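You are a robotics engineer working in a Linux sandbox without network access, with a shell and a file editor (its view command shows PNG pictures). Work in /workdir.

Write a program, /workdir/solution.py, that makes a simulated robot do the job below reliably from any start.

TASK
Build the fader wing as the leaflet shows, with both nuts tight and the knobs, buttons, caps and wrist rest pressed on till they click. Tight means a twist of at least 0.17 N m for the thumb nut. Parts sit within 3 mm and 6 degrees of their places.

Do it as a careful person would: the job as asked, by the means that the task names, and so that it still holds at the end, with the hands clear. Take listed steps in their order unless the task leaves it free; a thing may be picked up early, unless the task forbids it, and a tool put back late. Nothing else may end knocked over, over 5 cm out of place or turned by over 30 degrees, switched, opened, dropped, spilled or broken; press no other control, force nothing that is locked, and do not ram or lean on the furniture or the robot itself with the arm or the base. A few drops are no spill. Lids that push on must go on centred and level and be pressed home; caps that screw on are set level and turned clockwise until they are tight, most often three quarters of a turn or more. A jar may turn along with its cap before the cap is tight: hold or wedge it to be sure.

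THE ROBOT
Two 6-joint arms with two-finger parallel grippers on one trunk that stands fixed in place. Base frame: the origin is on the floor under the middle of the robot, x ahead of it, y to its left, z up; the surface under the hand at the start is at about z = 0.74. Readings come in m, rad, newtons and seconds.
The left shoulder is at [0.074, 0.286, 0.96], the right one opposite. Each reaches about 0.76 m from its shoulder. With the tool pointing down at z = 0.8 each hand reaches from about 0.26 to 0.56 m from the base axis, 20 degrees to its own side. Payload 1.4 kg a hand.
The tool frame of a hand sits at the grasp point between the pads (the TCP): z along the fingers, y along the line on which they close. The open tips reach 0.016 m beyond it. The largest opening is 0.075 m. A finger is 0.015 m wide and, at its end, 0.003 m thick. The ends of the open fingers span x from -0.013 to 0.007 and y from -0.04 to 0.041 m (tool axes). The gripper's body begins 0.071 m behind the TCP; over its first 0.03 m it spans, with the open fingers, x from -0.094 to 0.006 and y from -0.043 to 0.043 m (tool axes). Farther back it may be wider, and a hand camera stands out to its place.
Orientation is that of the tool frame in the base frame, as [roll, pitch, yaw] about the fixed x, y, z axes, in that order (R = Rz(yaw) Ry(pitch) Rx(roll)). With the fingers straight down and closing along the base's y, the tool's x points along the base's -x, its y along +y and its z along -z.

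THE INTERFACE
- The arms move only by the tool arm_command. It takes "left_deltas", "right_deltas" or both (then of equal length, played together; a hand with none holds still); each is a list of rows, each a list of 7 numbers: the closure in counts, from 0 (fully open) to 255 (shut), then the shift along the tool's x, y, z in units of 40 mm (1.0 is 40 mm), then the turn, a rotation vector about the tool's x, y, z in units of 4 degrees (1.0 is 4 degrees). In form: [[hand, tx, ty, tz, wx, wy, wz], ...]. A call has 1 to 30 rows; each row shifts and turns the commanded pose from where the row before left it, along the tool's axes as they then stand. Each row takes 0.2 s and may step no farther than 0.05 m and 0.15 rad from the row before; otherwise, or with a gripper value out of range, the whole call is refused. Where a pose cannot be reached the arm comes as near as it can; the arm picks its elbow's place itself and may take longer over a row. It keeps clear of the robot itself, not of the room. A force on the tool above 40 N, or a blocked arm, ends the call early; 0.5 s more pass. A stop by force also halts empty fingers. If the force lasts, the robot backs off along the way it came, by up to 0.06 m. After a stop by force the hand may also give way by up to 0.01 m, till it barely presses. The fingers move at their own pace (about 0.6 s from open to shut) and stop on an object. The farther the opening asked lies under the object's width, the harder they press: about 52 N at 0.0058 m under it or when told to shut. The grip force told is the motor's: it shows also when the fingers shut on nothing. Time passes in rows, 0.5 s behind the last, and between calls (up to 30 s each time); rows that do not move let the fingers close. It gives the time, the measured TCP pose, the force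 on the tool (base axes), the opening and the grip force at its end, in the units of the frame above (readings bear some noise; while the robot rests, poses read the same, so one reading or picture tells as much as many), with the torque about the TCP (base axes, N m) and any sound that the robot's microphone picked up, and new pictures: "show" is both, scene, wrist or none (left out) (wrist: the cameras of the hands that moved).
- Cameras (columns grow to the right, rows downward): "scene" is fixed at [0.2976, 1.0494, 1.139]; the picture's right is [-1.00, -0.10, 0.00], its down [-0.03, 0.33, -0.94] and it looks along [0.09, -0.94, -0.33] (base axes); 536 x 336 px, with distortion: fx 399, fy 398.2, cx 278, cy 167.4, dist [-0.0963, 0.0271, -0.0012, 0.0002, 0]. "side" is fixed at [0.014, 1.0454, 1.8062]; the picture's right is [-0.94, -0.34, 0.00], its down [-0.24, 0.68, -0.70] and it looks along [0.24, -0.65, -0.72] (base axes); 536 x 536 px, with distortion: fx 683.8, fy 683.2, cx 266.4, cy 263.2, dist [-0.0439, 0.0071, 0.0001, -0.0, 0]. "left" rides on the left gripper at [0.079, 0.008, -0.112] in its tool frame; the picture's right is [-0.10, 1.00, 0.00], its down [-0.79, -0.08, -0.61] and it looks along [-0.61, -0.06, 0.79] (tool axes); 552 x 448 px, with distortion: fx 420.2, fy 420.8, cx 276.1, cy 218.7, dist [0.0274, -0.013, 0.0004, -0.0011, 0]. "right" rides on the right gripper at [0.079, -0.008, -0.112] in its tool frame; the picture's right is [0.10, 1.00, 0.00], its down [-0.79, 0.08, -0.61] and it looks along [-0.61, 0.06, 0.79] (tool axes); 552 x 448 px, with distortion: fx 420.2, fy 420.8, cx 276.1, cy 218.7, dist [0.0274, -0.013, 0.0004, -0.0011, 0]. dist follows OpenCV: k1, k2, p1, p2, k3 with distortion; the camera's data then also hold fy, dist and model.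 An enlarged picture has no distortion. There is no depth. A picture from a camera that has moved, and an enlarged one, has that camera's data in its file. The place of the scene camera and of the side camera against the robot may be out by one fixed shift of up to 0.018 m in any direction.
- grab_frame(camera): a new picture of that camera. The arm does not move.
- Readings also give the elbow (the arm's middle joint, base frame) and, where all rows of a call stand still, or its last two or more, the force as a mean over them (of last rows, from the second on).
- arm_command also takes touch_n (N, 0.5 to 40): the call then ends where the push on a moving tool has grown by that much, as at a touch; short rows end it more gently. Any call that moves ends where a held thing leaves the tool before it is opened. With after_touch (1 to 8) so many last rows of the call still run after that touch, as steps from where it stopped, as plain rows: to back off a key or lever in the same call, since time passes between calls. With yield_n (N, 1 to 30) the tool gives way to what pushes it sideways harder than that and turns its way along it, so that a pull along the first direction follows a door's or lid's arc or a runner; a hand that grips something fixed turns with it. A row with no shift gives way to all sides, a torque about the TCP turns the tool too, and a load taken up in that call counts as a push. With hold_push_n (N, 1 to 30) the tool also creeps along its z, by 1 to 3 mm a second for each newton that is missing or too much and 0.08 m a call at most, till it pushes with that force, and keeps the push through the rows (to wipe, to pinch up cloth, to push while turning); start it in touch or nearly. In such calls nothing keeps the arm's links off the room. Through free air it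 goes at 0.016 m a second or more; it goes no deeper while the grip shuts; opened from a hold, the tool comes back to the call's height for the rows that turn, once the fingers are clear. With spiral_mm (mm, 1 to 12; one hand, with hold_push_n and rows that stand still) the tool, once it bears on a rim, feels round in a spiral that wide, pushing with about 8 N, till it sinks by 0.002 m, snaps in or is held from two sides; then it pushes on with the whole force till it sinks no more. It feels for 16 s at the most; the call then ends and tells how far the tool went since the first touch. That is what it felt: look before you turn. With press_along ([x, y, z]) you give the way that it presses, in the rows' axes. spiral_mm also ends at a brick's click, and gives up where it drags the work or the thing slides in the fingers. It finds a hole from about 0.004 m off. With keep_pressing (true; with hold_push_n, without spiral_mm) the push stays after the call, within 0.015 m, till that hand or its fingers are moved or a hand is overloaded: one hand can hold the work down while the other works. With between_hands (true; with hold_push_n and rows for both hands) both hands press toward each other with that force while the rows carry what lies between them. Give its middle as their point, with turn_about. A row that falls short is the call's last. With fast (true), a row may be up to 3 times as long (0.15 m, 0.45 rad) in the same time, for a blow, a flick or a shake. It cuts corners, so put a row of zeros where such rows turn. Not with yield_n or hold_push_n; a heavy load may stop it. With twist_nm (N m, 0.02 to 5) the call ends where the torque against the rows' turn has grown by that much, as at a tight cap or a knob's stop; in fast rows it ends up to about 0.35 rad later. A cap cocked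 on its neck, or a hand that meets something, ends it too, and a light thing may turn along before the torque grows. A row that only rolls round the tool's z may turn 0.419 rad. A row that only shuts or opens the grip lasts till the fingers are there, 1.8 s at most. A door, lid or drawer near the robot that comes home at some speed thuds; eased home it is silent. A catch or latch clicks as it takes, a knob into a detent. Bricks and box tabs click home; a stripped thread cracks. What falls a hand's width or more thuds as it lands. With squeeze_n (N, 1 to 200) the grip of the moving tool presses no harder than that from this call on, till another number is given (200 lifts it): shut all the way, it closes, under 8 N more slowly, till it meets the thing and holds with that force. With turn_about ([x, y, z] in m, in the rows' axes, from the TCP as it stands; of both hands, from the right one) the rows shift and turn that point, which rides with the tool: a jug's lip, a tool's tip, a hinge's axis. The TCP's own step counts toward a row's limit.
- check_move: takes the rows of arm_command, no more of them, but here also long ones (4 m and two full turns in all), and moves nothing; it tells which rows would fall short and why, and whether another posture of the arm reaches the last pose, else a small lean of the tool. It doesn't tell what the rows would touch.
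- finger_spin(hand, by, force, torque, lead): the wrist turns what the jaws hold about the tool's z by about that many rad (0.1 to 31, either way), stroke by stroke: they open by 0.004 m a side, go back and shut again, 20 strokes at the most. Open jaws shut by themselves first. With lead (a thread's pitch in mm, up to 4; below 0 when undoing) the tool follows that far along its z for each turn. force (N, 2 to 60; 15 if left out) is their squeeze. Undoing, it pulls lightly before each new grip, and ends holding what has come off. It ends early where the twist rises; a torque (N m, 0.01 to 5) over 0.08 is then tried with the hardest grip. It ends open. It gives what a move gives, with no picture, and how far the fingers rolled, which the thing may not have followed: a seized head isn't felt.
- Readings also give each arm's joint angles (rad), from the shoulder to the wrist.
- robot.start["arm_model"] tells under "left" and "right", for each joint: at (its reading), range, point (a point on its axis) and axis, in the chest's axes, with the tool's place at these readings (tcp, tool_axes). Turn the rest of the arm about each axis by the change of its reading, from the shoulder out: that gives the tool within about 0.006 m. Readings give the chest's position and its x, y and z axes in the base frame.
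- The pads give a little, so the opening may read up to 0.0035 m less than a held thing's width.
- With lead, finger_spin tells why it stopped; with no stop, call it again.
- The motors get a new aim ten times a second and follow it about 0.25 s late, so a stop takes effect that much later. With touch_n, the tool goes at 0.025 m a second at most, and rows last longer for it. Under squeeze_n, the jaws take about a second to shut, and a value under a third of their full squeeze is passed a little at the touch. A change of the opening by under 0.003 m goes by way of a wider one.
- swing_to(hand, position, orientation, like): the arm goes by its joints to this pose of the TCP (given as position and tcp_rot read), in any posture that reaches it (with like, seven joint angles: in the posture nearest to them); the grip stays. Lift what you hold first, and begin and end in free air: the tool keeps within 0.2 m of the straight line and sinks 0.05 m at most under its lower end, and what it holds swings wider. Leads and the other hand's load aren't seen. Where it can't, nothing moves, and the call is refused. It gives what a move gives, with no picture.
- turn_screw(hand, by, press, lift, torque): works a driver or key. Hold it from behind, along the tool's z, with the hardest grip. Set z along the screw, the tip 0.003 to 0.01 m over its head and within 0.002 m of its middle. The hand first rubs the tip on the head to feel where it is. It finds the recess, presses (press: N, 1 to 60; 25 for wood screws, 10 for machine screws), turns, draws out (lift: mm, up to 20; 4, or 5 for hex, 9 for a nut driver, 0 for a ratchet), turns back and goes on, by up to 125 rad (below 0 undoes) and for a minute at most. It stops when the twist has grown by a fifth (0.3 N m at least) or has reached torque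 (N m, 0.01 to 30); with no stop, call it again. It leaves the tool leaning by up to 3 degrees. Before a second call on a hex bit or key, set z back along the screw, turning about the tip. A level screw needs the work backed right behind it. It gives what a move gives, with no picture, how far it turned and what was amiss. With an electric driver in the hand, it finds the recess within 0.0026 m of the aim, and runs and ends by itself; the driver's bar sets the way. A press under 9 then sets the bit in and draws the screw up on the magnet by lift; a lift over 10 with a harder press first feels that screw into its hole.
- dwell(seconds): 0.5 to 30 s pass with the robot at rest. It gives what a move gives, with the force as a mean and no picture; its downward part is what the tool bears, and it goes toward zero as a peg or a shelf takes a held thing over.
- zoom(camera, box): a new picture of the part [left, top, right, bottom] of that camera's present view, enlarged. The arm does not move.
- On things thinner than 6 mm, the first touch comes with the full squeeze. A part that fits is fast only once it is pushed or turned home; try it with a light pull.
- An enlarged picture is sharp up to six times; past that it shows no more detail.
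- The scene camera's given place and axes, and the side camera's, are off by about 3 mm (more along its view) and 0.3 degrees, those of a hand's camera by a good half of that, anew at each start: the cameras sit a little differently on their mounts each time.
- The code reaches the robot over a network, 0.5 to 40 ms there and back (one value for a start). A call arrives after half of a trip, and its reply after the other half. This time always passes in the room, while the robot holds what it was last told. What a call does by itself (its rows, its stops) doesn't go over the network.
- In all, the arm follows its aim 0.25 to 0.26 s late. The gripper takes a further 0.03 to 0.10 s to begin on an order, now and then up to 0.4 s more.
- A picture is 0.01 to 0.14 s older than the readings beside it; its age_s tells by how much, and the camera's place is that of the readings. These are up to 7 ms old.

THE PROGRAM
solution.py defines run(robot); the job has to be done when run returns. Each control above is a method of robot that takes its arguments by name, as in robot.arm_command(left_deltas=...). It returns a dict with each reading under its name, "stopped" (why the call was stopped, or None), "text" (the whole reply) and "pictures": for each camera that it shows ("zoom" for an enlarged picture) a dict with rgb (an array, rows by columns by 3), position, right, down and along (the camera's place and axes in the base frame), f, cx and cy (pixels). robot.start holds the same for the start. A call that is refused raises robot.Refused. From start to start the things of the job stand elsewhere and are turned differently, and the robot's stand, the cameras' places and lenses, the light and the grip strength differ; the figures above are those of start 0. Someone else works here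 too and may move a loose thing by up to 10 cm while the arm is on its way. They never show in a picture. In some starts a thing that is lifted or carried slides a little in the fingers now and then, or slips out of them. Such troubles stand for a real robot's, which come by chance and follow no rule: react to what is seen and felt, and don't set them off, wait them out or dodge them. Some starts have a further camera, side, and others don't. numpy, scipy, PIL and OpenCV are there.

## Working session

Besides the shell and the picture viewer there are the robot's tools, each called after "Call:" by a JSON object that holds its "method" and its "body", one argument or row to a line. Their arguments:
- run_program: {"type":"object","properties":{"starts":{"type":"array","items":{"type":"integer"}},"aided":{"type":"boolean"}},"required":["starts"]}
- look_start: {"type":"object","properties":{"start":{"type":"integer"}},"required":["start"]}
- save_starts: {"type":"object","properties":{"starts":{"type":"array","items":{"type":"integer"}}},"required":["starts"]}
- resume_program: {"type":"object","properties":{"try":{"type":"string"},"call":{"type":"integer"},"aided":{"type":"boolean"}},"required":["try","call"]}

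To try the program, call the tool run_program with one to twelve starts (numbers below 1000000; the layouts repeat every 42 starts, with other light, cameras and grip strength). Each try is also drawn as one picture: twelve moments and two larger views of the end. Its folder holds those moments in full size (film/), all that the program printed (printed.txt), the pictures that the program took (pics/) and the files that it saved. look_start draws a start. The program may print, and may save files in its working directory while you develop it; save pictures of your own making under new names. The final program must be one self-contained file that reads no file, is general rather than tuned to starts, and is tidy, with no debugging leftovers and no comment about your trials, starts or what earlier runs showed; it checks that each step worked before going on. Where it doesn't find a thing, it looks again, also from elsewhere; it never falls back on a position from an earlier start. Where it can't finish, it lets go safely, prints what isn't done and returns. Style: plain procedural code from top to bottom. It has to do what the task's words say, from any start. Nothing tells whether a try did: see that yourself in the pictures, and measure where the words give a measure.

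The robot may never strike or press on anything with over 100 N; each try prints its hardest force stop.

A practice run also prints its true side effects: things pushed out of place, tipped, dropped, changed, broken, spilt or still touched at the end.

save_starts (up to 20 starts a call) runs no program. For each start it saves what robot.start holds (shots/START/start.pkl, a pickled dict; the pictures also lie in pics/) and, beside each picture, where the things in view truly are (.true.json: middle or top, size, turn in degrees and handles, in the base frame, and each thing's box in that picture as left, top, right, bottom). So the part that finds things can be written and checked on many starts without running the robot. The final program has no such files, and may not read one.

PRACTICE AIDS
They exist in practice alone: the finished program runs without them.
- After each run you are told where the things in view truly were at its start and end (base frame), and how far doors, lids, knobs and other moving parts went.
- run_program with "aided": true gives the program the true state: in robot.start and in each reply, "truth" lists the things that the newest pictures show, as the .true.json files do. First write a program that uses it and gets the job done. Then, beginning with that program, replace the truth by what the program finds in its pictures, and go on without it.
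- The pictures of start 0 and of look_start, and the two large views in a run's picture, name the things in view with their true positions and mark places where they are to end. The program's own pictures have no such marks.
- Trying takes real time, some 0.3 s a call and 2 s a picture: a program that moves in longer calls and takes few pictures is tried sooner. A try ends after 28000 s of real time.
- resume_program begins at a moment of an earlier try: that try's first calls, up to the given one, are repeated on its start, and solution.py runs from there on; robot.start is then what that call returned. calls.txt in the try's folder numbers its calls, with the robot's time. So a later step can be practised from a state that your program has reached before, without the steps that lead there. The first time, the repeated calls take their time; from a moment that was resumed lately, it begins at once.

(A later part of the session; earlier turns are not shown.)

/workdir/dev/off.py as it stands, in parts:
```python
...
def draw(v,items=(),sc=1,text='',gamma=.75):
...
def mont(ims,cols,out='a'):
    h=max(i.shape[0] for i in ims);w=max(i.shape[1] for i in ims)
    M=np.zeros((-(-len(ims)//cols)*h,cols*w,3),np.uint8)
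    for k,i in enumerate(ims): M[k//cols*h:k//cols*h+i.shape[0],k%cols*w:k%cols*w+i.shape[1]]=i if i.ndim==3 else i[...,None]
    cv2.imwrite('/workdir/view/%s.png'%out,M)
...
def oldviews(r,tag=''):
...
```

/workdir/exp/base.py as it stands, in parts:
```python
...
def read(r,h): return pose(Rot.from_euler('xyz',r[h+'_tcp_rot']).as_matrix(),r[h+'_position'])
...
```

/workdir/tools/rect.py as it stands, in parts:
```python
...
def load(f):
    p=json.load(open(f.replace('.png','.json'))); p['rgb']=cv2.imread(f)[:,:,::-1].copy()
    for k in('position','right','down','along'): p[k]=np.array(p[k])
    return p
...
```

```bash
cd /workdir && cat src/c_arm.py src/d_vision.py
```

```text
# ---------------------------------------------------------------- the arms

SHOULDER, UPPER_ARM, FOREARM, WRIST = 0.02, 0.264, np.hypot(0.245, 0.06), 0.0739
FOREARM_BEND = np.arctan2(0.06, 0.245)
WRIST_TO_TCP = np.array([0.044, 0.0, 0.1663])
JOINT_LOW = np.array([-2.5, -1.45, 0.42, -1.49, -1.48, -2.02])
JOINT_HIGH = np.array([2.5, 2.0, 2.9, 1.49, 1.48, 2.02])
LINK_WEIGHTS = 9.81 * np.array([0.0, 1.3, 1.0, 0.45, 0.4, 0.7])
STIFFNESS = np.array([80.0, 80.0, 80.0, 10.0, 10.0, 10.0])   # N m per rad that a motor trails its aim
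FLEX = np.array([0.0, 1.7, 1.5, 11.0, 6.0, 0.0]) * 1e-3      # rad per N m that the readings miss
PLAY = np.array([2.5, 0.9, 0.9, 1.3, 1.3, 0.8]) * 1e-3       # rad that a pulling motor runs ahead of its joint
FRICTION = np.array([7.0, 23.0, 18.0, 14.0, 12.5, 12.0]) * 1e-3  # rad of lead at which a joint begins to move


def chain(joints):
    """Points on the joint axes, these axes and the tool's pose, from the arm's foot."""
    swing = turn(Z * joints[0])
    pitches = np.cumsum(joints[1:4]) - [0, FOREARM_BEND, 0]
    links = np.c_[np.sin(pitches), np.zeros(3), np.cos(pitches)] * [[UPPER_ARM], [FOREARM], [WRIST]]
    points = np.cumsum([0 * X, SHOULDER * X, *links, 0 * X], axis=0) @ swing.T
    wrist = swing @ turn(Y * pitches[2])
    axes = wrist @ turn(X * joints[4]) @ turn(Z * joints[5])
    return (points, np.array([Z, *[swing[:, 1]] * 3, wrist[:, 0], axes[:, 2]]),
            pose(axes, points[5] + axes @ WRIST_TO_TCP))


def solve_chain(tool):
    """The joint angles that give a tool pose, from the arm's foot, with the elbow up."""
    wrist = tool[:3, 3] - tool[:3, :3] @ WRIST_TO_TCP
    swing = heading(wrist)
    axes = turn(-Z * swing) @ tool[:3, :3]
    pitch = np.arctan2(axes[0, 2], axes[2, 2]) % (2 * np.pi)
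    out, up = norm(wrist[:2]) - SHOULDER - WRIST * np.sin(pitch), wrist[2] - WRIST * np.cos(pitch)
    elbow = np.arccos(np.clip((out ** 2 + up ** 2 - UPPER_ARM ** 2 - FOREARM ** 2) / (2 * UPPER_ARM * FOREARM), -1, 1))
    lean = np.arctan2(out, up) - np.arctan2(FOREARM * np.sin(elbow), UPPER_ARM + FOREARM * np.cos(elbow))
    return np.array([swing, lean, elbow + FOREARM_BEND, pitch - lean - elbow - FOREARM_BEND,
                     -np.arcsin(np.clip(axes[1, 2], -1, 1)), np.arctan2(axes[1, 0], axes[1, 1])])


def sag(joints):
    """How far the arm's own weight bends each joint."""
    points, axes, tool = chain(joints)
    middles = np.vstack([(points[:4] + points[1:5]) / 2, points[5] + [[0, 0, 0.02], [0.015, 0, 0.08]] @ tool[:3, :3].T])
    levers = ((middles[None] - points[:, None]) * np.cross(-Z, axes)[:, None]).sum(2)
    return FLEX * (np.triu(levers) @ LINK_WEIGHTS)


def read_pose(reply, side):
    return pose(Rotation.from_euler("xyz", reply[side + "_tcp_rot"]).as_matrix(), reply[side + "_position"])


def camera_pose(picture):
    axes = Rotation.from_matrix(np.c_[picture["right"], picture["down"], picture["along"]])
    return pose(axes.as_matrix(), picture["position"])


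def new_arm(robot, side):
    start = robot.start
    mount = inv(read_pose(start, side)) @ camera_pose(start["pictures"][side])
    foot = np.add(start["chest position"], np.multiply(start["arm_model"][side]["point"][0], [1, 1, 0]))
    arm = {"robot": robot, "side": side, "foot": foot, "lens": start["pictures"][side], "read_mount": mount,
           "mount": mount, "true_foot": foot, "offsets": np.zeros(6), "sightings": [],
           "droop": np.zeros(6), "closure": 0, "load": None}
    take_reply(arm, start)
    arm["aim"] = arm["joints"]
    return arm


def take_reply(arm, reply):
    side = arm["side"]
    arm["joints"] = solve_chain(shifted(read_pose(reply, side), -arm["foot"]))
    arm["width"] = reply[side + "_gripper_width"]
    arm["reply"] = reply


def lost_motion(arm):
    return PLAY * np.tanh(2.5 * (arm["aim"] - arm["joints"] - arm["droop"]) / FRICTION)


def true_pose(arm, joints):
    return shifted(chain(joints + arm["offsets"] + sag(joints))[2], arm["true_foot"])


def tool_pose(arm):
    """Where the tool truly is."""
    return true_pose(arm, arm["joints"] - lost_motion(arm))


def joints_for(arm, tool):
    joints = solve_chain(shifted(tool, -arm["true_foot"])) - arm["offsets"]
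    return joints - sag(joints)


def reach_margin(arm, tool):
    joints = joints_for(arm, tool)
    return min((joints - JOINT_LOW).min(), (JOINT_HIGH - joints).min())


def send(arm, aims, **options):
    """Aims the motors at these joint angles in turn. Tells whether the call ran to its end."""
    aims = np.clip(aims, JOINT_LOW - 0.035, JOINT_HIGH + 0.035)
    corners = [chain(aim)[2] for aim in [arm["aim"], *aims]]
    poses = corners[:1] + [tool for pair in zip(corners, corners[1:]) for tool in straight(*pair, 0.048, 0.145)]
    steps = [inv(first) @ second for first, second in zip(poses, poses[1:])]
    rows = [[arm["closure"], *(step[:3, 3] / 0.04).tolist(), *(turn_vector(step[:3, :3]) / (4 * DEGREE)).tolist()]
            for step in steps]
    arm["aim"] = aims[-1]
    arm["heard"] = ""
    for first in range(0, len(rows), 30):
        reply = arm["robot"].arm_command(**{arm["side"] + "_deltas": rows[first:first + 30]}, **options)
        take_reply(arm, reply)
        arm["heard"] += reply["text"]
        if reply["stopped"] or "out of reach" in reply["text"]:
            arm["aim"] = arm["joints"]
            return False
    return True


def drive(arm, goals, **options):
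    """Takes the joints through the goals, each led by as much as its friction needs."""
    last, lead, aims = arm["joints"] - lost_motion(arm), arm["aim"] - arm["joints"] - arm["droop"], []
    lead = np.clip(lead, -0.5 * FRICTION, 0.5 * FRICTION)
    for goal in goals:
        moving = np.abs(goal - last) > 0.001
        lead, last = np.where(moving, np.sign(goal - last) * FRICTION, lead), np.where(moving, goal, last)
        aims.append(last + arm["droop"] + lead)
    return send(arm, aims + aims[-1:] * 2, **options)


def glide(arm, goal, step=0.01, **options):
    """Moves the tool on a straight line."""
    return drive(arm, [joints_for(arm, tool) for tool in straight(tool_pose(arm), goal, step)], **options)


def run_up(arm, goal):
    """Comes down on a pose with every joint sliding, which sticking joints repeat well, and learns from the miss."""
    joints = joints_for(arm, goal)
    fall = joints - joints_for(arm, shifted(goal, Z * 0.008))
    way = np.where(fall < -0.002, -1, 1)
    run = way * np.maximum(np.abs(fall), 0.9 * FRICTION)
    first, last = joints + arm["droop"] - run - way * FRICTION, joints + arm["droop"] + way * FRICTION
    if send(arm, [first] * 2 + [(first + last) / 2] + [last] * 4):
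        arm["droop"] = np.clip(arm["droop"] + 0.8 * (joints - arm["joints"] + lost_motion(arm)), -3 * FRICTION, 3 * FRICTION)


def set_opening(arm, width, squeeze=200):
    arm["closure"] = int(np.clip(255 * (1 - width / 0.075), 0, 255))
    send(arm, [arm["aim"]] * 4, squeeze_n=squeeze)


# ---------------------------------------------------------------- fitting shapes to pictures

def project(view, points):
    seen = carry(inv(view["camera"]), points)
    return seen[..., :2] / np.maximum(seen[..., 2:], 0.005) * view["f"] + view["centre"]


def rays(view, pixels):
    flat = (np.asarray(pixels, float) - view["centre"]) / view["f"]
    return unit(np.concatenate([flat, np.ones_like(flat[..., :1])], axis=-1) @ view["camera"][:3, :3].T)


def on_level(view, pixels, height):
    """Where the sight lines through these pixels meet a level plane."""
    ray, eye = rays(view, pixels), view["camera"][:3, 3]
    return eye + ray * (height - eye[2]) / np.minimum(ray[..., 2:], -0.05)


def silhouette(view, solids, frame):
    mask = np.zeros(view["rgb"].shape[:2], np.uint8)
    for solid in solids:
        cv2.fillConvexPoly(mask, cv2.convexHull(project(view, carry(frame, solid * MM)).astype(np.int32)), 1)
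    return mask > 0


def in_view(view, points, border=4):
    pixels = project(view, points)
    inside = ((pixels > border) & (pixels < np.array(view["rgb"].shape[1::-1]) - border - 1)).all(1)
    columns, rows = (pixels * inside[:, None]).astype(int).T
    return inside & ~view["covered"][rows, columns]


def look(arm, point=None, span=None):
    """A picture from the arm's camera: its whole view, or enlarged to show span metres around a point."""
    lens = arm["lens"]
    size = np.array(lens["rgb"].shape[1::-1])
    middle, half = size / 2, size / 2
    if point is not None:
        seen = carry(inv(tool_pose(arm) @ arm["mount"]), point)
        half = half * np.clip(lens["f"] * span / seen[2] / size[1], 1 / 6, 1)
        middle = np.clip(seen[:2] / seen[2] * lens["f"] + [lens["cx"], lens["cy"]], half, size - half)
    corners = np.clip(np.r_[middle - half, middle + half], 0, np.r_[size, size])
    picture = arm["robot"].zoom(camera=arm["side"], box=corners.tolist())["pictures"]["zoom"]
    joints = solve_chain(shifted(camera_pose(picture) @ inv(arm["read_mount"]), -arm["foot"])) - lost_motion(arm)
    tool = true_pose(arm, joints)
    view = {"rgb": picture["rgb"], "f": picture["f"], "centre": np.array([picture["cx"], picture["cy"]]),
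            "joints": joints, "tool": tool, "camera": tool @ arm["mount"]}
    view["covered"] = silhouette(view, finger_solids(arm["width"] / MM, 1.5), tool)
    keep_view(arm, view)  #dev
    return view


def hidden(shape, eye, points):
    """Which of these points the shape's own solids hide from the eye."""
    normals = shape["planes"][:, :3].T
    slope = unit(eye - points).astype(np.float32) @ normals
    slope[np.abs(slope) < 1e-7] = 1e-7
    meet = -(points.astype(np.float32) @ normals + shape["planes"][:, 3] + 0.05 * MM) / slope
    enter = np.maximum.reduceat(np.where(slope < 0, meet, 0), shape["first_planes"], axis=1)
    leave = np.minimum.reduceat(np.where(slope > 0, meet, 9), shape["first_planes"], axis=1)
    return (np.maximum(enter, 0.4 * MM) < leave).any(1)


def outline(view, shape, frame, count=300):
    """Points on the edges that a shape shows in a view, and the edges' directions, in the shape's frame."""
    eye = carry(inv(frame), view["camera"][:3, 3])
    facing = ((eye - shape["ends"][:, :1]) * shape["sides"]).sum(2) > 0
    edges = np.flatnonzero((facing[:, 0] != facing[:, 1]) | (facing[:, 0] & shape["sharp"]))
    starts, ends = shape["ends"][edges].transpose(1, 0, 2)
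    lengths = norm(unit(starts - eye) - unit(ends - eye), axis=1) * view["f"] + 1e-9
    along = np.cumsum(lengths)
    marks = np.arange(0.5, along[-1], 3.0)
    edge = np.searchsorted(along, marks)
    ways = (starts - ends)[edge]
    points = ends[edge] + ways * ((along[edge] - marks) / lengths[edge])[:, None]
    chosen = np.flatnonzero(in_view(view, carry(frame, points)))
    chosen = chosen[::len(chosen) // count + 1]
    chosen = chosen[~hidden(shape, eye, points[chosen])]
    view["dev_edge"] = (edges[edge][chosen], ((along[edge] - marks) / lengths[edge])[chosen])  #dev
    return points[chosen], unit(ways[chosen])


def find_edges(view, points, ways, reach):
    """Looks across each expected edge: the way across, the pixels to the edge found and its weight."""
    if "smooth" not in view:
        view["smooth"] = cv2.GaussianBlur(view["rgb"].astype(np.float32), (0, 0), 0.7)
    pixels = project(view, points)
    along = unit(project(view, points + 0.1 * MM * ways) - pixels)
    across = along[:, ::-1] * [1, -1]
    steps = np.arange(-reach - 1.5, reach + 1.6, 0.5)
    spots = pixels[:, None] + steps[:, None] * across[:, None]
    profile = sum(cv2.remap(view["smooth"], (spots + aside * along[:, None]).astype(np.float32), None,
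                            cv2.INTER_LINEAR, borderMode=cv2.BORDER_REPLICATE) for aside in (-1.5, 0, 1.5)) / 3
    contrast = norm(profile[:, 4:] - profile[:, :-4], axis=2) / (profile.mean((1, 2)) + 25)[:, None]
    peaks = (contrast[:, 1:-1] >= contrast[:, 2:]) & (contrast[:, 1:-1] > np.maximum(contrast[:, :-2], 0.06))
    best = (peaks * np.sqrt(contrast[:, 1:-1]) * np.exp(-(steps[3:-3] / reach) ** 2)).argmax(1)
    rows = np.arange(len(best))
    before, top, after = (contrast[rows, best + k] for k in range(3))
    weights = peaks[rows, best] * np.minimum(top / 0.25, 1)
    gaps = steps[best + 3] + 0.25 * (before - after) / (before - 2 * top + after - 1e-9)
    return across, np.where(weights > 0, gaps, 0), weights


def pixel_rates(view, points, across):
    """How many pixels each point moves across its edge for a metre of shift."""
    seen = carry(inv(view["camera"]), points)
    rates = np.c_[across, -(across * seen[:, :2]).sum(1) / seen[:, 2]] * (view["f"] / seen[:, 2:])
    return rates @ view["camera"][:3, :3].T


def track(view, shape, guess, reach, slack=(0.02, 0.02, 0.02, 0.1, 0.1, 0.1), count=300):
    """Moves a shape until its edges lie on the picture's, from up to reach metres off.

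    slack tells how far the guess may be out, along and about the base axes.
    Gives the pose and the share of the edges that were found there.
    """
    frame = guess
    pixels = np.clip(reach * view["f"] / norm(guess[:3, 3] - view["camera"][:3, 3]), 3, 40)
    for stage, width in enumerate(np.r_[np.geomspace(pixels, 2.5, int(3 * np.log(pixels / 2.5)) + 2), 2.5]):
        if stage % 2 == 0:
            samples, ways = outline(view, shape, frame, count)
        if len(samples) < 12:
            return guess, 0.0
        points = carry(frame, samples)
        across, gaps, weights = find_edges(view, points, ways @ frame[:3, :3].T, width)
        rates = pixel_rates(view, points, across)
        rates = np.c_[rates, np.cross(points - frame[:3, 3], rates)]
        hold, drift, step = (width / np.array(slack)) ** 2, np.r_[difference(guess, frame)], np.zeros(6)
        for share in (1, 0.6, 0.35, 0.25):
            trust = weights / (1 + ((gaps - rates @ step) / (width * share)) ** 2) ** 2
            step = np.linalg.solve(rates.T * trust @ rates + np.diag(hold), rates.T @ (trust * gaps) - hold * drift)
        frame = shifted(turned(frame, step[3:], frame[:3, 3]), step[:3])
    return frame, np.mean((weights > 0) & (np.abs(gaps - rates @ step) < 1.2))


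def edge_maps(image):
    """For eight directions, how strongly each pixel lies on an edge across that direction."""
    level = np.log(cv2.GaussianBlur(image.astype(np.float32), (0, 0), 0.5) + 25)
    right, down = cv2.Sobel(level, -1, 1, 0) / 4, cv2.Sobel(level, -1, 0, 1) / 4
    slopes = [norm(right * np.cos(angle) + down * np.sin(angle), axis=2) for angle in np.arange(8) * np.pi / 8]
    return [cv2.GaussianBlur(np.clip((slopes[k] - slopes[k - 4]) / 0.3, -0.3, 1).astype(np.float32), (0, 0), 1)
            for k in range(8)]


def slide(view, shape, guesses, reach):
    """Slides each guess over the picture, as a turn of the camera would. Gives the matches, the best first."""
    radius = int(reach * view["f"] / norm(guesses[0][:3, 3] - view["camera"][:3, 3]) / 2)
    small = cv2.resize(view["rgb"], None, fx=0.5, fy=0.5, interpolation=cv2.INTER_AREA)
    maps = [np.pad(layer, radius) for layer in edge_maps(small)]
    matches = []
    for guess in guesses:
        samples, ways = outline(view, shape, guess, 600)
        pixels = project(view, carry(guess, samples))
        along = project(view, carry(guess, samples + 0.1 * MM * ways)) - pixels
        layers = np.round(np.arctan2(-along[:, 0], along[:, 1]) / np.pi * 8).astype(int) % 8
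        votes = np.zeros((2 * radius + 1,) * 2, np.float32)
        for (column, row), layer in zip((pixels / 2).astype(int), layers):
            votes += maps[layer][row:row + len(votes), column:column + len(votes)]
        down, right = 2 * (np.array(np.unravel_index(votes.argmax(), votes.shape)) - radius) / view["f"]
        matches.append((votes.max() / (len(samples) + 30),
                        turned(guess, view["camera"][:3, :3] @ [-down, right, 0], view["camera"][:3, 3])))
    return [frame for _, frame in sorted(matches, key=lambda match: -match[0])]
```

```bash
cd /workdir && cat src/e_moves.py dev/hooks.py dev/x0.py dev/x3.py tools/build.sh dev/off.py
```

```text
# ---------------------------------------------------------------- moving about

def travel(arm, goal, height):
    """Brings the tool to a pose by way of the given height."""
    start = tool_pose(arm)
    above = [shifted(tool, Z * max(height - tool[2, 3], 0)) for tool in (start, goal)]
    first, last = (joints_for(arm, tool) for tool in above)
    count = int(norm((last - first) * [1, 1, 1, 0.8, 0.8, 0.6]) / 0.07) + 1
    poses = straight(start, above[0], 0.02)
    for share in np.arange(1, count + 1) / count:
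        tool = true_pose(arm, first + (last - first) * share)
        tool[2, 3] = above[0][2, 3] + (above[1][2, 3] - above[0][2, 3]) * share
        poses.append(tool)
    poses += straight(above[1], goal, 0.015)
    return drive(arm, [joints_for(arm, tool) for tool in poses], free=False)


def viewpoint(arm, point, axes, distance):
    """The tool pose from which the camera sees a point clear of the fingers."""
    return pose(axes, point - axes @ carry(arm["mount"], unit(np.array([0, -0.19, 1])) * distance))


def leaning(arm, point, yaw, outward, sideways=0.0):
    """Tool axes for work at a point, told in degrees from the way in which the arm reaches for it."""
    return (turn(Z * heading(point - arm["foot"])) @ turn(-Y * outward * DEGREE) @ turn(X * sideways * DEGREE)
            @ pointing_down(yaw * DEGREE))


def push_lead(arm, force, point):
    """The lead of the motors with which the arm exerts this force at this point."""
    points, axes, _ = chain(arm["joints"] + arm["offsets"])
    return np.cross(axes, point - arm["true_foot"] - points) @ force / STIFFNESS


# ---------------------------------------------------------------- learning an arm's errors

SIGHTING_POSTURES = ((0, 15, 0, 0.38), (55, 25, 15, 0.33), (100, 5, -12, 0.24), (35, -8, -20, 0.23),
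                     (0, 35, 0, 0.27), (-35, 0, 20, 0.25), (-100, 25, 12, 0.28), (-70, 10, -15, 0.36),
                     (0, 0, 0, 0.21))


def fit_arm(arm, chassis):
    """Finds the joint offsets, foot and camera mount that explain the arm's sightings of the chassis."""
    spread = np.repeat([0.05, 0.01, 0.002, 0.002, 0.004], [6, 2, 1, 3, 3])

    def misfit(scaled):
        values = scaled * spread
        arm["offsets"], arm["true_foot"] = values[:6], arm["foot"] + values[6:9]
        arm["mount"] = arm["read_mount"] @ pose(turn(values[12:]), values[9:12])
        gaps = [difference(chassis, true_pose(arm, joints) @ arm["mount"] @ seen) for joints, seen in arm["sightings"]]
        return np.r_[scaled, (np.array(gaps) / [[0.7 * MM], [0.003]]).ravel()]

    result = misfit(least_squares(misfit, np.zeros(15), method="lm", xtol=1e-3).x)
    note("fit_arm", arm["side"], len(arm["sightings"]), arm["offsets"] * 1000, (arm["true_foot"] - arm["foot"]) * 1000, (result[9:15] * spread[9:]) * 1000, float(result[15:].std()), level=2)


def calibrate(arm, chassis):
    middle = carry(chassis, Z * 25 * MM)
    for yaw, outward, sideways, distance in SIGHTING_POSTURES:
        choices = [viewpoint(arm, middle, leaning(arm, middle, yaw, outward + more, sideways), distance + farther)
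                   for farther in (0, 0.05, 0.1) for more in (0, 10, -10, 20)]
        choices = [tool for tool in choices if reach_margin(arm, tool) > 0.05 and in_open_air(tool, chassis)]
        if not choices:
            continue
        travel(arm, choices[0], chassis[2, 3] + 0.12)
        view = look(arm)
        doubt = 0.06 if len(arm["sightings"]) < 3 else 0.02
        eye = view["camera"][:3, 3]
        guesses = [turned(chassis, unit(middle - eye) * roll, eye) for roll in np.linspace(-2, 2, 9) * doubt]
        found, score = max((track(view, CHASSIS, guess, 0.008) for guess in slide(view, CHASSIS, guesses, doubt)[:2]),
                           key=lambda fit: fit[1])
        found, score = track(view, CHASSIS, found, 0.002, count=1000)
        note("sighting", float(score), np.r_[difference(chassis, found)] * 1000, level=2)
        if score > 0.68:
            arm["sightings"].append((view["joints"], inv(view["camera"]) @ found))
            fit_arm(arm, chassis)


def in_open_air(tool, chassis):
    points = carry(tool, np.array([[0, 40, 16], [0, -40, 16], [-95, 60, -60], [-95, -60, -60], [100, 0, -115]]) * MM)
    return points[:, 2].min() > chassis[2, 3] + 0.08 and 0.17 < points[:, 0].min() and points[:, 0].max() < chassis[0, 3] + 0.19


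import pickle as _pk, time as _tm, os as _os
np.set_printoptions(precision=1,suppress=True,linewidth=220)
DEV=dict(n=0,t=0,truth=None,tag='',f=None)
def note(*a,level=1):
    s=' '.join('%.3f'%x if isinstance(x,float) else str(x) for x in a)
    with open('log.txt','a') as f: print(('' if level==1 else '    .. ')+'[%d]'%DEV['n'],s,file=f)
def keep(kind,**d):
    with open('log.pkl','ab') as f: _pk.dump(dict(kind=kind,n=DEV['n'],tag=DEV['tag'],**d),f)
def keep_view(arm,view):
    view['n']=DEV['n']; view['width']=arm['width']; view['side']=arm['side']
    keep('view',view={k:v for k,v in view.items() if k not in('rgb','covered')},truth=DEV['truth'])
class Recorder:
    def __init__(s,r): s.r=r; s.start=r.start; s.Refused=r.Refused; DEV['truth']=r.start.get('truth')
    def __getattr__(s,name):
        def call(**k):
            r=getattr(s.r,name)(**k); DEV['n']+=1
            if r.get('truth') is not None: DEV['truth']=r['truth']
            if name not in('zoom','grab_frame'):
                keep('call',name=name,args={a:b for a,b in k.items() if 'deltas' not in a},r={a:b for a,b in r.items() if a not in('pictures','truth')})
                odd={a:b for a,b in r.items() if not a.startswith(('left_','right_','chest','time_s','text','pictures','truth','left joints','right joints','stops so','stopped in')) and b}
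                if odd: note('!!',name,str(odd)[:330])
            return r
        return call
def things(name): return [t for t in DEV['truth'] if name in t['name']]
def setup(robot,sides=('left',)):
    robot=Recorder(robot); arms={s:new_arm(robot,s) for s in('left','right')}
    C=pose(position=[*things('chassis')[0]['centre'][:2],.749])
    travel(arms['right'],pose(pointing_down(0),(.28,-.33,.95)),.95)
    DEV['tag']='cal'; calibrate(arms['left'],C)
    return robot,arms,C
def tpose(t): return pose(turn(Z*(t['yaw']+90)*DEGREE),[*t['centre'][:2],t['foot_top_z'][0]])
def st(arm,tag,ref=None):
    r=arm['reply'];s=arm['side']
    note(tag,np.r_[difference(ref,tool_pose(arm))]*1000 if ref is not None else '','F',r[s+'_ft_force'],'M',r[s+'_moment'],'w',arm['width']*1000,r[s+'_grip_force'],'lead',(arm['aim']-arm['joints'])*1000)
def home(arm,T,n=2):
    for k in range(n): run_up(arm,T); note('runup',np.r_[difference(T,tool_pose(arm))]*1000,arm['droop']*1000,level=2)
def tr(t): 
    u=min(things(t['name']),key=lambda u:norm(np.array(u['centre'])-DEV['at'])); return u['centre'],u['yaw'],u['tilt'],u['foot_top_z']
def pick(arm,t,shape,G,span,sym=1):
    P=tpose(t); P=max((P@pose(turn(Z*k*2*np.pi/sym)) for k in range(sym)),key=lambda P:-abs(joints_for(arm,P@G)[5]))
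    set_opening(arm,.04); note('== margin',t['name'],reach_margin(arm,shifted(P@G,Z*.04)))
    travel(arm,shifted(P@G,Z*.04),.85); DEV['tag']='pre '+t['name']
    v=look(arm,carry(P,Z*.01),span); P2,s=track(v,shape,slide(v,shape,[P],.006)[0],.001,(.003,.003,.001,.01,.01,.05)); note('seen',float(s),np.r_[difference(P,P2)]*1000); P=P2
    glide(arm,shifted(P@G,Z*.02)); home(arm,shifted(P@G,Z*.004)); glide(arm,P@G); st(arm,'at',P@G); set_opening(arm,0); st(arm,'gripped',P@G)
    H=inv(tool_pose(arm))@P
    glide(arm,shifted(P@G,Z*.04)); DEV['tag']='held '+t['name']; H[1,3]=0
    v=look(arm,carry(tool_pose(arm)@H,Z*.01),span); P2,s=track(v,shape,v['tool']@H,.002); note('held',float(s),np.r_[difference(H,inv(v['tool'])@P2)]*1000)
    return inv(v['tool'])@P2
def put(arm,t,shape,H,C,seat,gap,err=(0,0,0),forces=(4,8,14,20,28,0)):
    note('margin',reach_margin(arm,shifted(C@seat@inv(H),Z*.03)))
    travel(arm,shifted(C@seat@inv(H),Z*(gap+.012)),.85); DEV['at']=(C@seat)[:3,3]
    for k in range(3):
        home(arm,shifted(C@seat@inv(H),Z*gap+err),1); DEV['tag']='hover '+t['name']
        v=look(arm,DEV['at'],.12); P2,s=track(v,shape,v['tool']@H,.001,(.001,.001,.001,.01,.01,.01),count=1000); H=inv(v['tool'])@P2
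        v['covered']|=silhouette(v,shape['solids'],P2); C2,s2=track(v,CHASSIS,C,.003,count=1000); note('hover',float(s),float(s2),np.r_[difference(C,C2)]*1000,'rel',np.r_[difference(C2@seat,P2)]*1000); C=C2
    T=C@seat@inv(H); p=(C@seat)[:3,3]
    glide(arm,shifted(T,Z*(gap-.006)+err),.003); st(arm,'in',T)
    for F in forces:
        send(arm,[arm['joints']+arm['droop']+push_lead(arm,-Z*F,p)+a*FRICTION*[1,1,-1,1,-1,1] for a in np.repeat([1,-1,.6,-.4,0],2)]); st(arm,'F%d'%F,T)
    DEV['tag']='put'; look(arm,p,.07)
    set_opening(arm,.03); glide(arm,shifted(T,Z*.04)); look(arm,p,.08); note(tr(t),p*1000)
def run(robot):
    robot,arms,C=setup(robot); arm=arms['left']
    t=things('motor')[0]; H=pick(arm,t,FADER,pose(pointing_down(0,.26),[-.005,0,.0255]),.12)
    put(arm,t,FADER,H,C,pose(position=np.array([-30.6,-54,10.7])*MM),.008)
    DEV['truth']=robot.start['truth']; t=things('button')[1]; H=pick(arm,t,BUTTON,pose(pointing_down(0,0),[0.001,0,.019]),.05,4)
    put(arm,t,BUTTON,H,C,pose(position=np.array([63,54,37])*MM),.009)
    DEV['truth']=robot.start['truth']; t=things('blue')[0]; H=pick(arm,t,KNOB,pose(pointing_down(0,0),[0.001,0,.021]),.05,24)
    put(arm,t,KNOB,H,C,pose(position=np.array([99,18,37])*MM),.014)
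#!/bin/bash
# build.sh [extra files...]  -> dev build;  build.sh final -> stripped build
cd /workdir
if [ "$1" = final ]; then cat src/*.py | grep -v '#dev$' | grep -v '^\s*note(' > solution.py; else cat src/*.py dev/hooks.py "$@" > solution.py; fi
python -m py_compile solution.py && wc -l solution.py
# offline helpers: exec(open('/workdir/dev/off.py').read())
import os
os.environ['OMP_NUM_THREADS']=os.environ['OPENBLAS_NUM_THREADS']='1'
import glob,pickle,sys,time,json
for _f in sorted(glob.glob('/workdir/src/*.py'))+['/workdir/dev/hooks.py']: exec(compile(open(_f).read(),_f,'exec'))
def note(*a,level=1):
    if level<=VERB: print(*['%.3f'%x if isinstance(x,float) else x for x in a])
def keep(*a,**k): pass
VERB=0
def rundir(r): return r if '/' in str(r) else sorted(glob.glob('/workdir/runs/%s*'%r))[0]
def records(r):
    out=[]
    with open(rundir(r)+'/log.pkl','rb') as f:
        while True:
            try: out.append(pickle.load(f))
            except (EOFError,pickle.UnpicklingError): break
    F=sorted(glob.glob(rundir(r)+'/pics/*_zoom.png'),key=lambda f:int(os.path.basename(f).split('_')[0])); V=[e for e in out if e['kind']=='view']
    for e,f in zip(V,F[-len(V):] if len(F)>len(V)+1 else F): e['file']=f
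    return out
def load_view(r,e):
    v=dict(e['view']); v['rgb']=cv2.imread(e['file'])[:,:,::-1].copy(); v['tag']=e['tag']; v['file']=e['file']; v['truth']=e['truth']
    v['covered']=silhouette(v,finger_solids(v['width']/MM,1.5),v['tool']); return v
def views(r,tag=''): return [load_view(r,e) for e in records(r) if e['kind']=='view' and tag in e['tag']]
def draw(v,items=(),sc=1,text='',gamma=.75):
    im=cv2.resize((255*(v['rgb'][:,:,::-1]/255.)**gamma).astype(np.uint8),None,fx=sc,fy=sc,interpolation=cv2.INTER_CUBIC if sc>=1 else cv2.INTER_AREA)
    for shape,T in items:
        P,W=outline(v,shape,T,1500)
        if not len(P): continue
        P=carry(T,P); a,g,w=find_edges(v,P,W@T[:3,:3].T,2)
        for u,dd,ww in zip(project(v,P),g,w): cv2.circle(im,tuple(((u+.5)*sc*16-8).astype(int)),8,(0,255,255) if ww>0 and abs(dd)<1.2 else (255,0,255),-1,cv2.LINE_AA,4)
    cv2.putText(im,'%s %s'%(v.get('n',''),text),(3,13),cv2.FONT_HERSHEY_SIMPLEX,.45,(0,255,255),1)
    return im
def mont(ims,cols,out='a'):
    h=max(i.shape[0] for i in ims);w=max(i.shape[1] for i in ims)
    M=np.zeros((-(-len(ims)//cols)*h,cols*w,3),np.uint8)
    for k,i in enumerate(ims): M[k//cols*h:k//cols*h+i.shape[0],k%cols*w:k%cols*w+i.shape[1]]=i if i.ndim==3 else i[...,None]
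    cv2.imwrite('/workdir/view/%s.png'%out,M)
def fitparams(fn,P,V,fixed=(),reaches=(8,6,4,3,2.5,2.5),slack=(.02,.02,.02,.1,.1,.1),hold=.5):
    names=[k for k in P if k not in fixed]
    for reach in reaches:
        So,Ma=fn(P); m=make_shape(So,Ma); V0=np.vstack(list(So)+list(Ma)); D=[]
        for k in names:
            So,Ma=fn({**P,k:P[k]+.01}); D.append((np.vstack(list(So)+list(Ma))-V0)/.01*MM)
        D=np.stack(D,2); A=np.eye(len(names))*hold*reach**2; b=np.zeros(len(names)); sc=[]
        for v in V:
            d=norm(v['T'][:3,3]-v['camera'][:3,3])/v['f']
            v['T'],s=track(v,m,v['T'],(reach+2)*d,slack,1000); sc.append(s); T=v['T']
            Q,W=outline(v,m,T,2000); e,f=v['dev_edge']; Q=carry(T,Q)
            a,g,w=find_edges(v,Q,W@T[:3,:3].T,reach); G=pixel_rates(v,Q,a); W=np.sqrt(w/(1+(g/(reach*.4))**2)**2)
            Dp=D[m['index'][e,0]]*f[:,None,None]+D[m['index'][e,1]]*(1-f[:,None,None])
            J=np.c_[G,np.cross(Q-Q.mean(0),G)]*W[:,None]; K=np.einsum('ij,ijk->ik',G@T[:3,:3],Dp)*W[:,None]
            K-=J@np.linalg.lstsq(J,K,rcond=1e-4)[0]; A+=K.T@K; b+=K.T@(g*W)
        for k,dx in zip(names,np.linalg.solve(A,b)): P[k]+=dx
    print({k:round(float(v),2) for k,v in P.items()}); print([round(float(s),2) for s in sc])
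    return make_shape(*fn(P))
def oldviews(r,tag=''):
    L=pickle.load(open(rundir(r)+'/log.pkl','rb')); out=[]
    for e in L['log']:
        if e['kind']=='pic' and tag in e['tag'] and e['cam'] in('left','right') and 'dist' not in e['p']:
            p=e['p'];h=e['cam'];C=camera_pose(p);T=C@inv(inv(read_pose(L['start'],h))@camera_pose(L['start']['pictures'][h]))
            v=dict(rgb=p['rgb'],f=p['f'],centre=np.array([p['cx'],p['cy']]),camera=C,tool=T,tag=e['tag'],n=e['n'],truth=L['start']['truth'])
            v['covered']=silhouette(v,finger_solids(e['r'][h+'_gripper_width']/MM,2),T); out.append(v)
    return out
```

View /workdir/start0/pics/000_side.png

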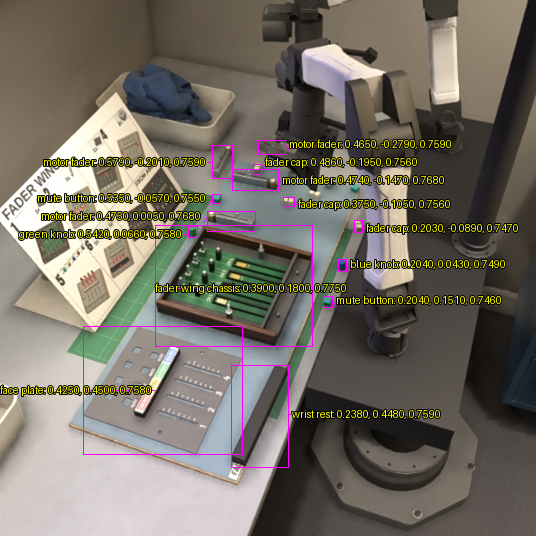

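```bash
cd /workdir && ls runs shots shots/0 shots/0/pics view | head -120; cat tools/mont.py tools/dry.py; python - <<'E'
import json,glob
d=json.load(open(glob.glob('shots/0/pics/*side*.true.json')[0]))
print(type(d)); 
for t in (d if isinstance(d,list) else d.get('things',d)): print(str(t)[:260])
E
```

```text
runs:
002_start0
003_start0
004_start0
004_start1
004_start2
004_start3
005_start0
005_start1
006_start11
006_start19
006_start6
007_start11
007_start6
008_start11
008_start19
009_start0
009_start13
009_start16
010_start1
011_start0
012_start0
012_start13
013_start0

shots:
0
1
10
11
12
13
14
15
16
17
18
19
2
3
4
5
6
7
8
9

shots/0:
pics
start.pkl

shots/0/pics:
000_left.json
000_left.png
000_left.true.json
000_right.json
000_right.png
000_right.true.json
000_scene.json
000_scene.png
000_scene.true.json
000_side.json
000_side.png
000_side.true.json

view:
a.png
b.png
import sys,cv2,numpy as np
# usage: mont.py out cols scale files...
out,cols,sc=sys.argv[1],int(sys.argv[2]),float(sys.argv[3])
ims=[]
for f in sys.argv[4:]:
    im=cv2.imread(f)
    im=cv2.resize(im,None,fx=sc,fy=sc,interpolation=cv2.INTER_CUBIC if sc>1 else cv2.INTER_AREA)
    lab='/'.join([p for p in f.split('/') if p not in('pics','runs','shots')])[-34:-4]
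    cv2.putText(im,lab,(3,12),cv2.FONT_HERSHEY_SIMPLEX,0.4,(0,255,255),1)
    ims.append(im)
h=max(i.shape[0] for i in ims);w=max(i.shape[1] for i in ims)
rows=(len(ims)+cols-1)//cols
M=np.zeros((rows*h,cols*w,3),np.uint8)
for k,i in enumerate(ims):
    M[k//cols*h:k//cols*h+i.shape[0],k%cols*w:k%cols*w+i.shape[1]]=i
cv2.imwrite(out,M)
import sys,pickle,json,glob,runpy,os,numpy as np
from scipy.spatial.transform import Rotation as Rot
class R:
    class Refused(Exception): pass
    def __init__(s,n):
        s.start=pickle.load(open(f'/workdir/shots/{n}/start.pkl','rb'))
        s.start['truth']=json.load(open(f'/workdir/shots/{n}/pics/000_side.true.json'))['things']
        s.r=dict(s.start); s.calls=0; s.rows=0; s.pics=0
    def arm_command(s,**k):
        s.calls+=1
        for h in('left','right'):
            rows=k.get(h+'_deltas')
            if rows is None: continue
            assert 1<=len(rows)<=30
            p=np.array(s.r[h+'_position']);Q=Rot.from_euler('xyz',s.r[h+'_tcp_rot'])
            for w in rows:
                s.rows+=1
                assert np.linalg.norm(w[1:4])*.04<=.05 and np.radians(np.linalg.norm(w[4:])*4)<=.15
                p=p+Q.apply(np.array(w[1:4])*.04);Q=Q*Rot.from_rotvec(np.array(w[4:])*4,degrees=True)
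            s.r=dict(s.r);s.r[h+'_position']=list(p);s.r[h+'_tcp_rot']=list(Q.as_euler('xyz'))
        return s.r
    def swing_to(s,hand,position,orientation,**k):
        s.r=dict(s.r);s.r[hand+'_position']=position;s.r[hand+'_tcp_rot']=orientation;return s.r
    def dwell(s,**k): return s.r
    def finger_spin(s,**k): return s.r
    def check_move(s,**k): return {'text':''}
    def grab_frame(s,camera): s.pics+=1; return {'pictures':{camera:s.start['pictures'][camera]},'truth':s.start['truth']}
    def zoom(s,camera,box): s.pics+=1; return {'pictures':{'zoom':s.start['pictures'][camera]},'truth':s.start['truth']}
os.makedirs('/tmp/dry',exist_ok=True);os.chdir('/tmp/dry')
for n in sys.argv[1:]:
    if os.path.exists('log.txt'): os.remove('log.txt')
    r=R(n); runpy.run_path('/workdir/solution.py')['run'](r); print('start',n,'calls',r.calls,'rows',r.rows,'pics',r.pics)
<class 'dict'>
{'name': 'fader wing chassis', 'centre': [0.39, 0.18, 0.775], 'size': [0.238, 0.25, 0.052], 'yaw': -90.0, 'tilt': 0, 'foot_top_z': [0.749, 0.801], 'box': [155, 225, 312, 346]}
{'name': 'face plate', 'centre': [0.425, 0.45, 0.758], 'size': [0.212, 0.219, 0.019], 'yaw': -90.0, 'tilt': 0, 'foot_top_z': [0.749, 0.768], 'box': [83, 326, 242, 454]}
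{'name': 'motor fader', 'centre': [0.475, 0.005, 0.768], 'size': [0.016, 0.11, 0.037], 'yaw': -88.0, 'tilt': 0, 'foot_top_z': [0.749, 0.786], 'box': [207, 211, 255, 231]}
{'name': 'motor fader', 'centre': [0.465, -0.279, 0.759], 'size': [0.016, 0.11, 0.037], 'yaw': 71.0, 'tilt': 0, 'foot_top_z': [0.74, 0.777], 'box': [258, 140, 285, 154]}
{'name': 'motor fader', 'centre': [0.579, -0.201, 0.759], 'size': [0.016, 0.11, 0.037], 'yaw': -175.0, 'tilt': 0, 'foot_top_z': [0.74, 0.777], 'box': [212, 145, 232, 178]}
{'name': 'motor fader', 'centre': [0.474, -0.147, 0.768], 'size': [0.016, 0.11, 0.037], 'yaw': 93.0, 'tilt': 0, 'foot_top_z': [0.749, 0.786], 'box': [232, 169, 278, 190]}
{'name': 'wrist rest', 'centre': [0.238, 0.448, 0.759], 'size': [0.2, 0.026, 0.021], 'yaw': 88.0, 'tilt': 0, 'foot_top_z': [0.749, 0.77], 'box': [231, 365, 288, 467]}
{'name': 'fader cap', 'centre': [0.203, -0.089, 0.747], 'size': [0.013, 0.024, 0.014], 'yaw': 30.0, 'tilt': 0, 'foot_top_z': [0.74, 0.754], 'box': [354, 220, 362, 232]}
{'name': 'mute button', 'centre': [0.377, -0.288, 0.746], 'size': [0.016, 0.016, 0.013], 'yaw': 91.0, 'tilt': 0, 'foot_top_z': [0.74, 0.753]}
{'name': 'green knob', 'centre': [0.542, 0.066, 0.758], 'size': [0.017, 0.016, 0.019], 'yaw': 139.0, 'tilt': 0, 'foot_top_z': [0.749, 0.768], 'box': [188, 226, 197, 237]}
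{'name': 'fader cap', 'centre': [0.486, -0.195, 0.756], 'size': [0.013, 0.024, 0.014], 'yaw': -175.0, 'tilt': 0, 'foot_top_z': [0.749, 0.763], 'box': [253, 164, 261, 174]}
{'name': 'mute button', 'centre': [0.204, 0.151, 0.746], 'size': [0.016, 0.016, 0.013], 'yaw': 92.0, 'tilt': 0, 'foot_top_z': [0.74, 0.753], 'box': [323, 296, 332, 307]}
{'name': 'red knob', 'centre': [0.199, -0.188, 0.749], 'size': [0.017, 0.016, 0.019], 'yaw': 101.0, 'tilt': 0, 'foot_top_z': [0.74, 0.759]}
{'name': 'fader cap', 'centre': [0.375, -0.105, 0.756], 'size': [0.013, 0.024, 0.014], 'yaw': -82.0, 'tilt': 0, 'foot_top_z': [0.749, 0.763], 'box': [283, 197, 294, 206]}
{'name': 'mute button', 'centre': [0.535, -0.057, 0.755], 'size': [0.016, 0.016, 0.013], 'yaw': 6.0, 'tilt': 0, 'foot_top_z': [0.749, 0.762], 'box': [212, 194, 221, 203]}
{'name': 'blue knob', 'centre': [0.204, 0.043, 0.749], 'size': [0.017, 0.016, 0.019], 'yaw': 126.0, 'tilt': 0, 'foot_top_z': [0.74, 0.759], 'box': [338, 259, 346, 271]}
```

```bash
cd /workdir && ls runs/007_start6/pics | head -80 | tr '\n' ' '; ls runs/002_start0/pics runs/003_start0/pics | tr '\n' ' '; python - <<'E'
exec(open('/workdir/dev/off.py').read())
for r in ('007_start6','007_start11'):
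    V=oldviews(r); print([(v['n'],v['tag']) for v in V])
E
```

```text
000_left.json 000_left.png 000_right.json 000_right.png 000_scene.json 000_scene.png 000_side.json 000_side.png 006_zoom.json 006_zoom.png 007_zoom.json 007_zoom.png 008_zoom.json 008_zoom.png 009_zoom.json 009_zoom.png 013_left.json 013_left.png 014_zoom.json 014_zoom.png 018_left.json 018_left.png 019_zoom.json 019_zoom.png 023_left.json 023_left.png 024_zoom.json 024_zoom.png 029_left.json 029_left.png 030_zoom.json 030_zoom.png 034_left.json 034_left.png 035_zoom.json 035_zoom.png 038_left.json 038_left.png 039_zoom.json 039_zoom.png 044_left.json 044_left.png 045_zoom.json 045_zoom.png 049_left.json 049_left.png 050_zoom.json 050_zoom.png 054_left.json 054_left.png 055_zoom.json 055_zoom.png 059_left.json 059_left.png 060_zoom.json 060_zoom.png 067_zoom.json 067_zoom.png 072_zoom.json 072_zoom.png 077_zoom.json 077_zoom.png 082_zoom.json 082_zoom.png 086_zoom.json 086_zoom.png 090_zoom.json 090_zoom.png 094_zoom.json 094_zoom.png 098_zoom.json 098_zoom.png 102_zoom.json 102_zoom.png 106_zoom.json 106_zoom.png 111_zoom.json 111_zoom.png 114_zoom.json 114_zoom.png runs/002_start0/pics: 000_left.json 000_left.png 000_right.json 000_right.png 000_scene.json 000_scene.png 000_side.json 000_side.png 001_zoom.json 001_zoom.png 002_zoom.json 002_zoom.png 003_zoom.json 003_zoom.png 004_zoom.json 004_zoom.png 005_zoom.json 005_zoom.png  runs/003_start0/pics: 000_left.json 000_left.png 000_right.json 000_right.png 000_scene.json 000_scene.png 000_side.json 000_side.png 001_zoom.json 001_zoom.png 002_zoom.json 002_zoom.png 003_zoom.json 003_zoom.png 004_zoom.json 004_zoom.png 005_zoom.json 005_zoom.png 006_zoom.json 006_zoom.png 007_zoom.json 007_zoom.png [(11, 'ch'), (15, 'ch'), (19, 'ch'), (23, 'ch'), (27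, 'pl'), (30, 'pl'), (34, 'pl'), (38, 'wr'), (42, 'wr'), (46, 'wr'), (51, 'motor fader 9 54'), (55, 'motor fader 9 54'), (59, 'motor fader 9 54'), (63, 'motor fader 9 54'), (66, 'motor fader 0 -92'), (69, 'motor fader 0 -92'), (72, 'motor fader 0 -92'), (75, 'motor fader 0 -92'), (78, 'green knob 0 -176'), (81, 'green knob 0 -176'), (85, 'green knob 0 -176'), (88, 'green knob 0 -176'), (91, 'fader cap 25 -121'), (94, 'fader cap 25 -121'), (98, 'fader cap 25 -121'), (102, 'fader cap 25 -121'), (106, 'mute button 0 120'), (109, 'mute button 0 120'), (113, 'fader cap 0 -96'), (116, 'fader cap 0 -96'), (120, 'fader cap 0 -96'), (123, 'fader cap 0 -96')]
[(12, 'ch'), (16, 'ch'), (20, 'ch'), (24, 'pl'), (28, 'pl'), (32, 'pl'), (36, 'pl'), (40, 'wr'), (44, 'wr'), (48, 'wr'), (52, 'wr'), (56, 'wr'), (61, 'motor fader 0 -93'), (64, 'motor fader 0 -93'), (67, 'motor fader 0 -93'), (70, 'motor fader 0 -93'), (73, 'motor fader 7 -104'), (76, 'motor fader 7 -104'), (79, 'motor fader 7 -104'), (83, 'motor fader 7 -104'), (86, 'fader cap 0 -2'), (89, 'fader cap 0 -2'), (93, 'fader cap 0 -2'), (96, 'fader cap 0 -2'), (99, 'mute button 0 -54'), (102, 'mute button 0 -54'), (106, 'mute button 0 -54'), (109, 'mute button 0 -54'), (112, 'green knob 0 15'), (115, 'green knob 0 15'), (119, 'green knob 0 15'), (122, 'green knob 0 15'), (125, 'fader cap 90 134'), (128, 'fader cap 90 134'), (132, 'fader cap 90 134'), (135, 'fader cap 90 134'), (139, 'red knob 89 175'), (142, 'red knob 89 175'), (146, 'red knob 89 175'), (149, 'red knob 89 175'), (153, 'mute button 90 58'), (156, 'mute button 90 58'), (159, 'mute button 90 58'), (162, 'mute button 90 58'), (165, 'blue knob 90 -2'), (168, 'blue knob 90 -2'), (172, 'blue knob 90 -2'), (176, 'blue knob 90 -2')]
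```

```bash
cd /workdir && python - <<'E'
exec(open('/workdir/dev/off.py').read())
V=oldviews('007_start11','pl')[:2]+oldviews('007_start11','wr')[:2]+oldviews('007_start6','wr')[:2]
mont([draw(v) for v in V],3)
E
python tools/mont.py view/b.png 3 0.8 runs/003_start0/pics/00[1-6]_zoom.png
```

```text
(no output)
```

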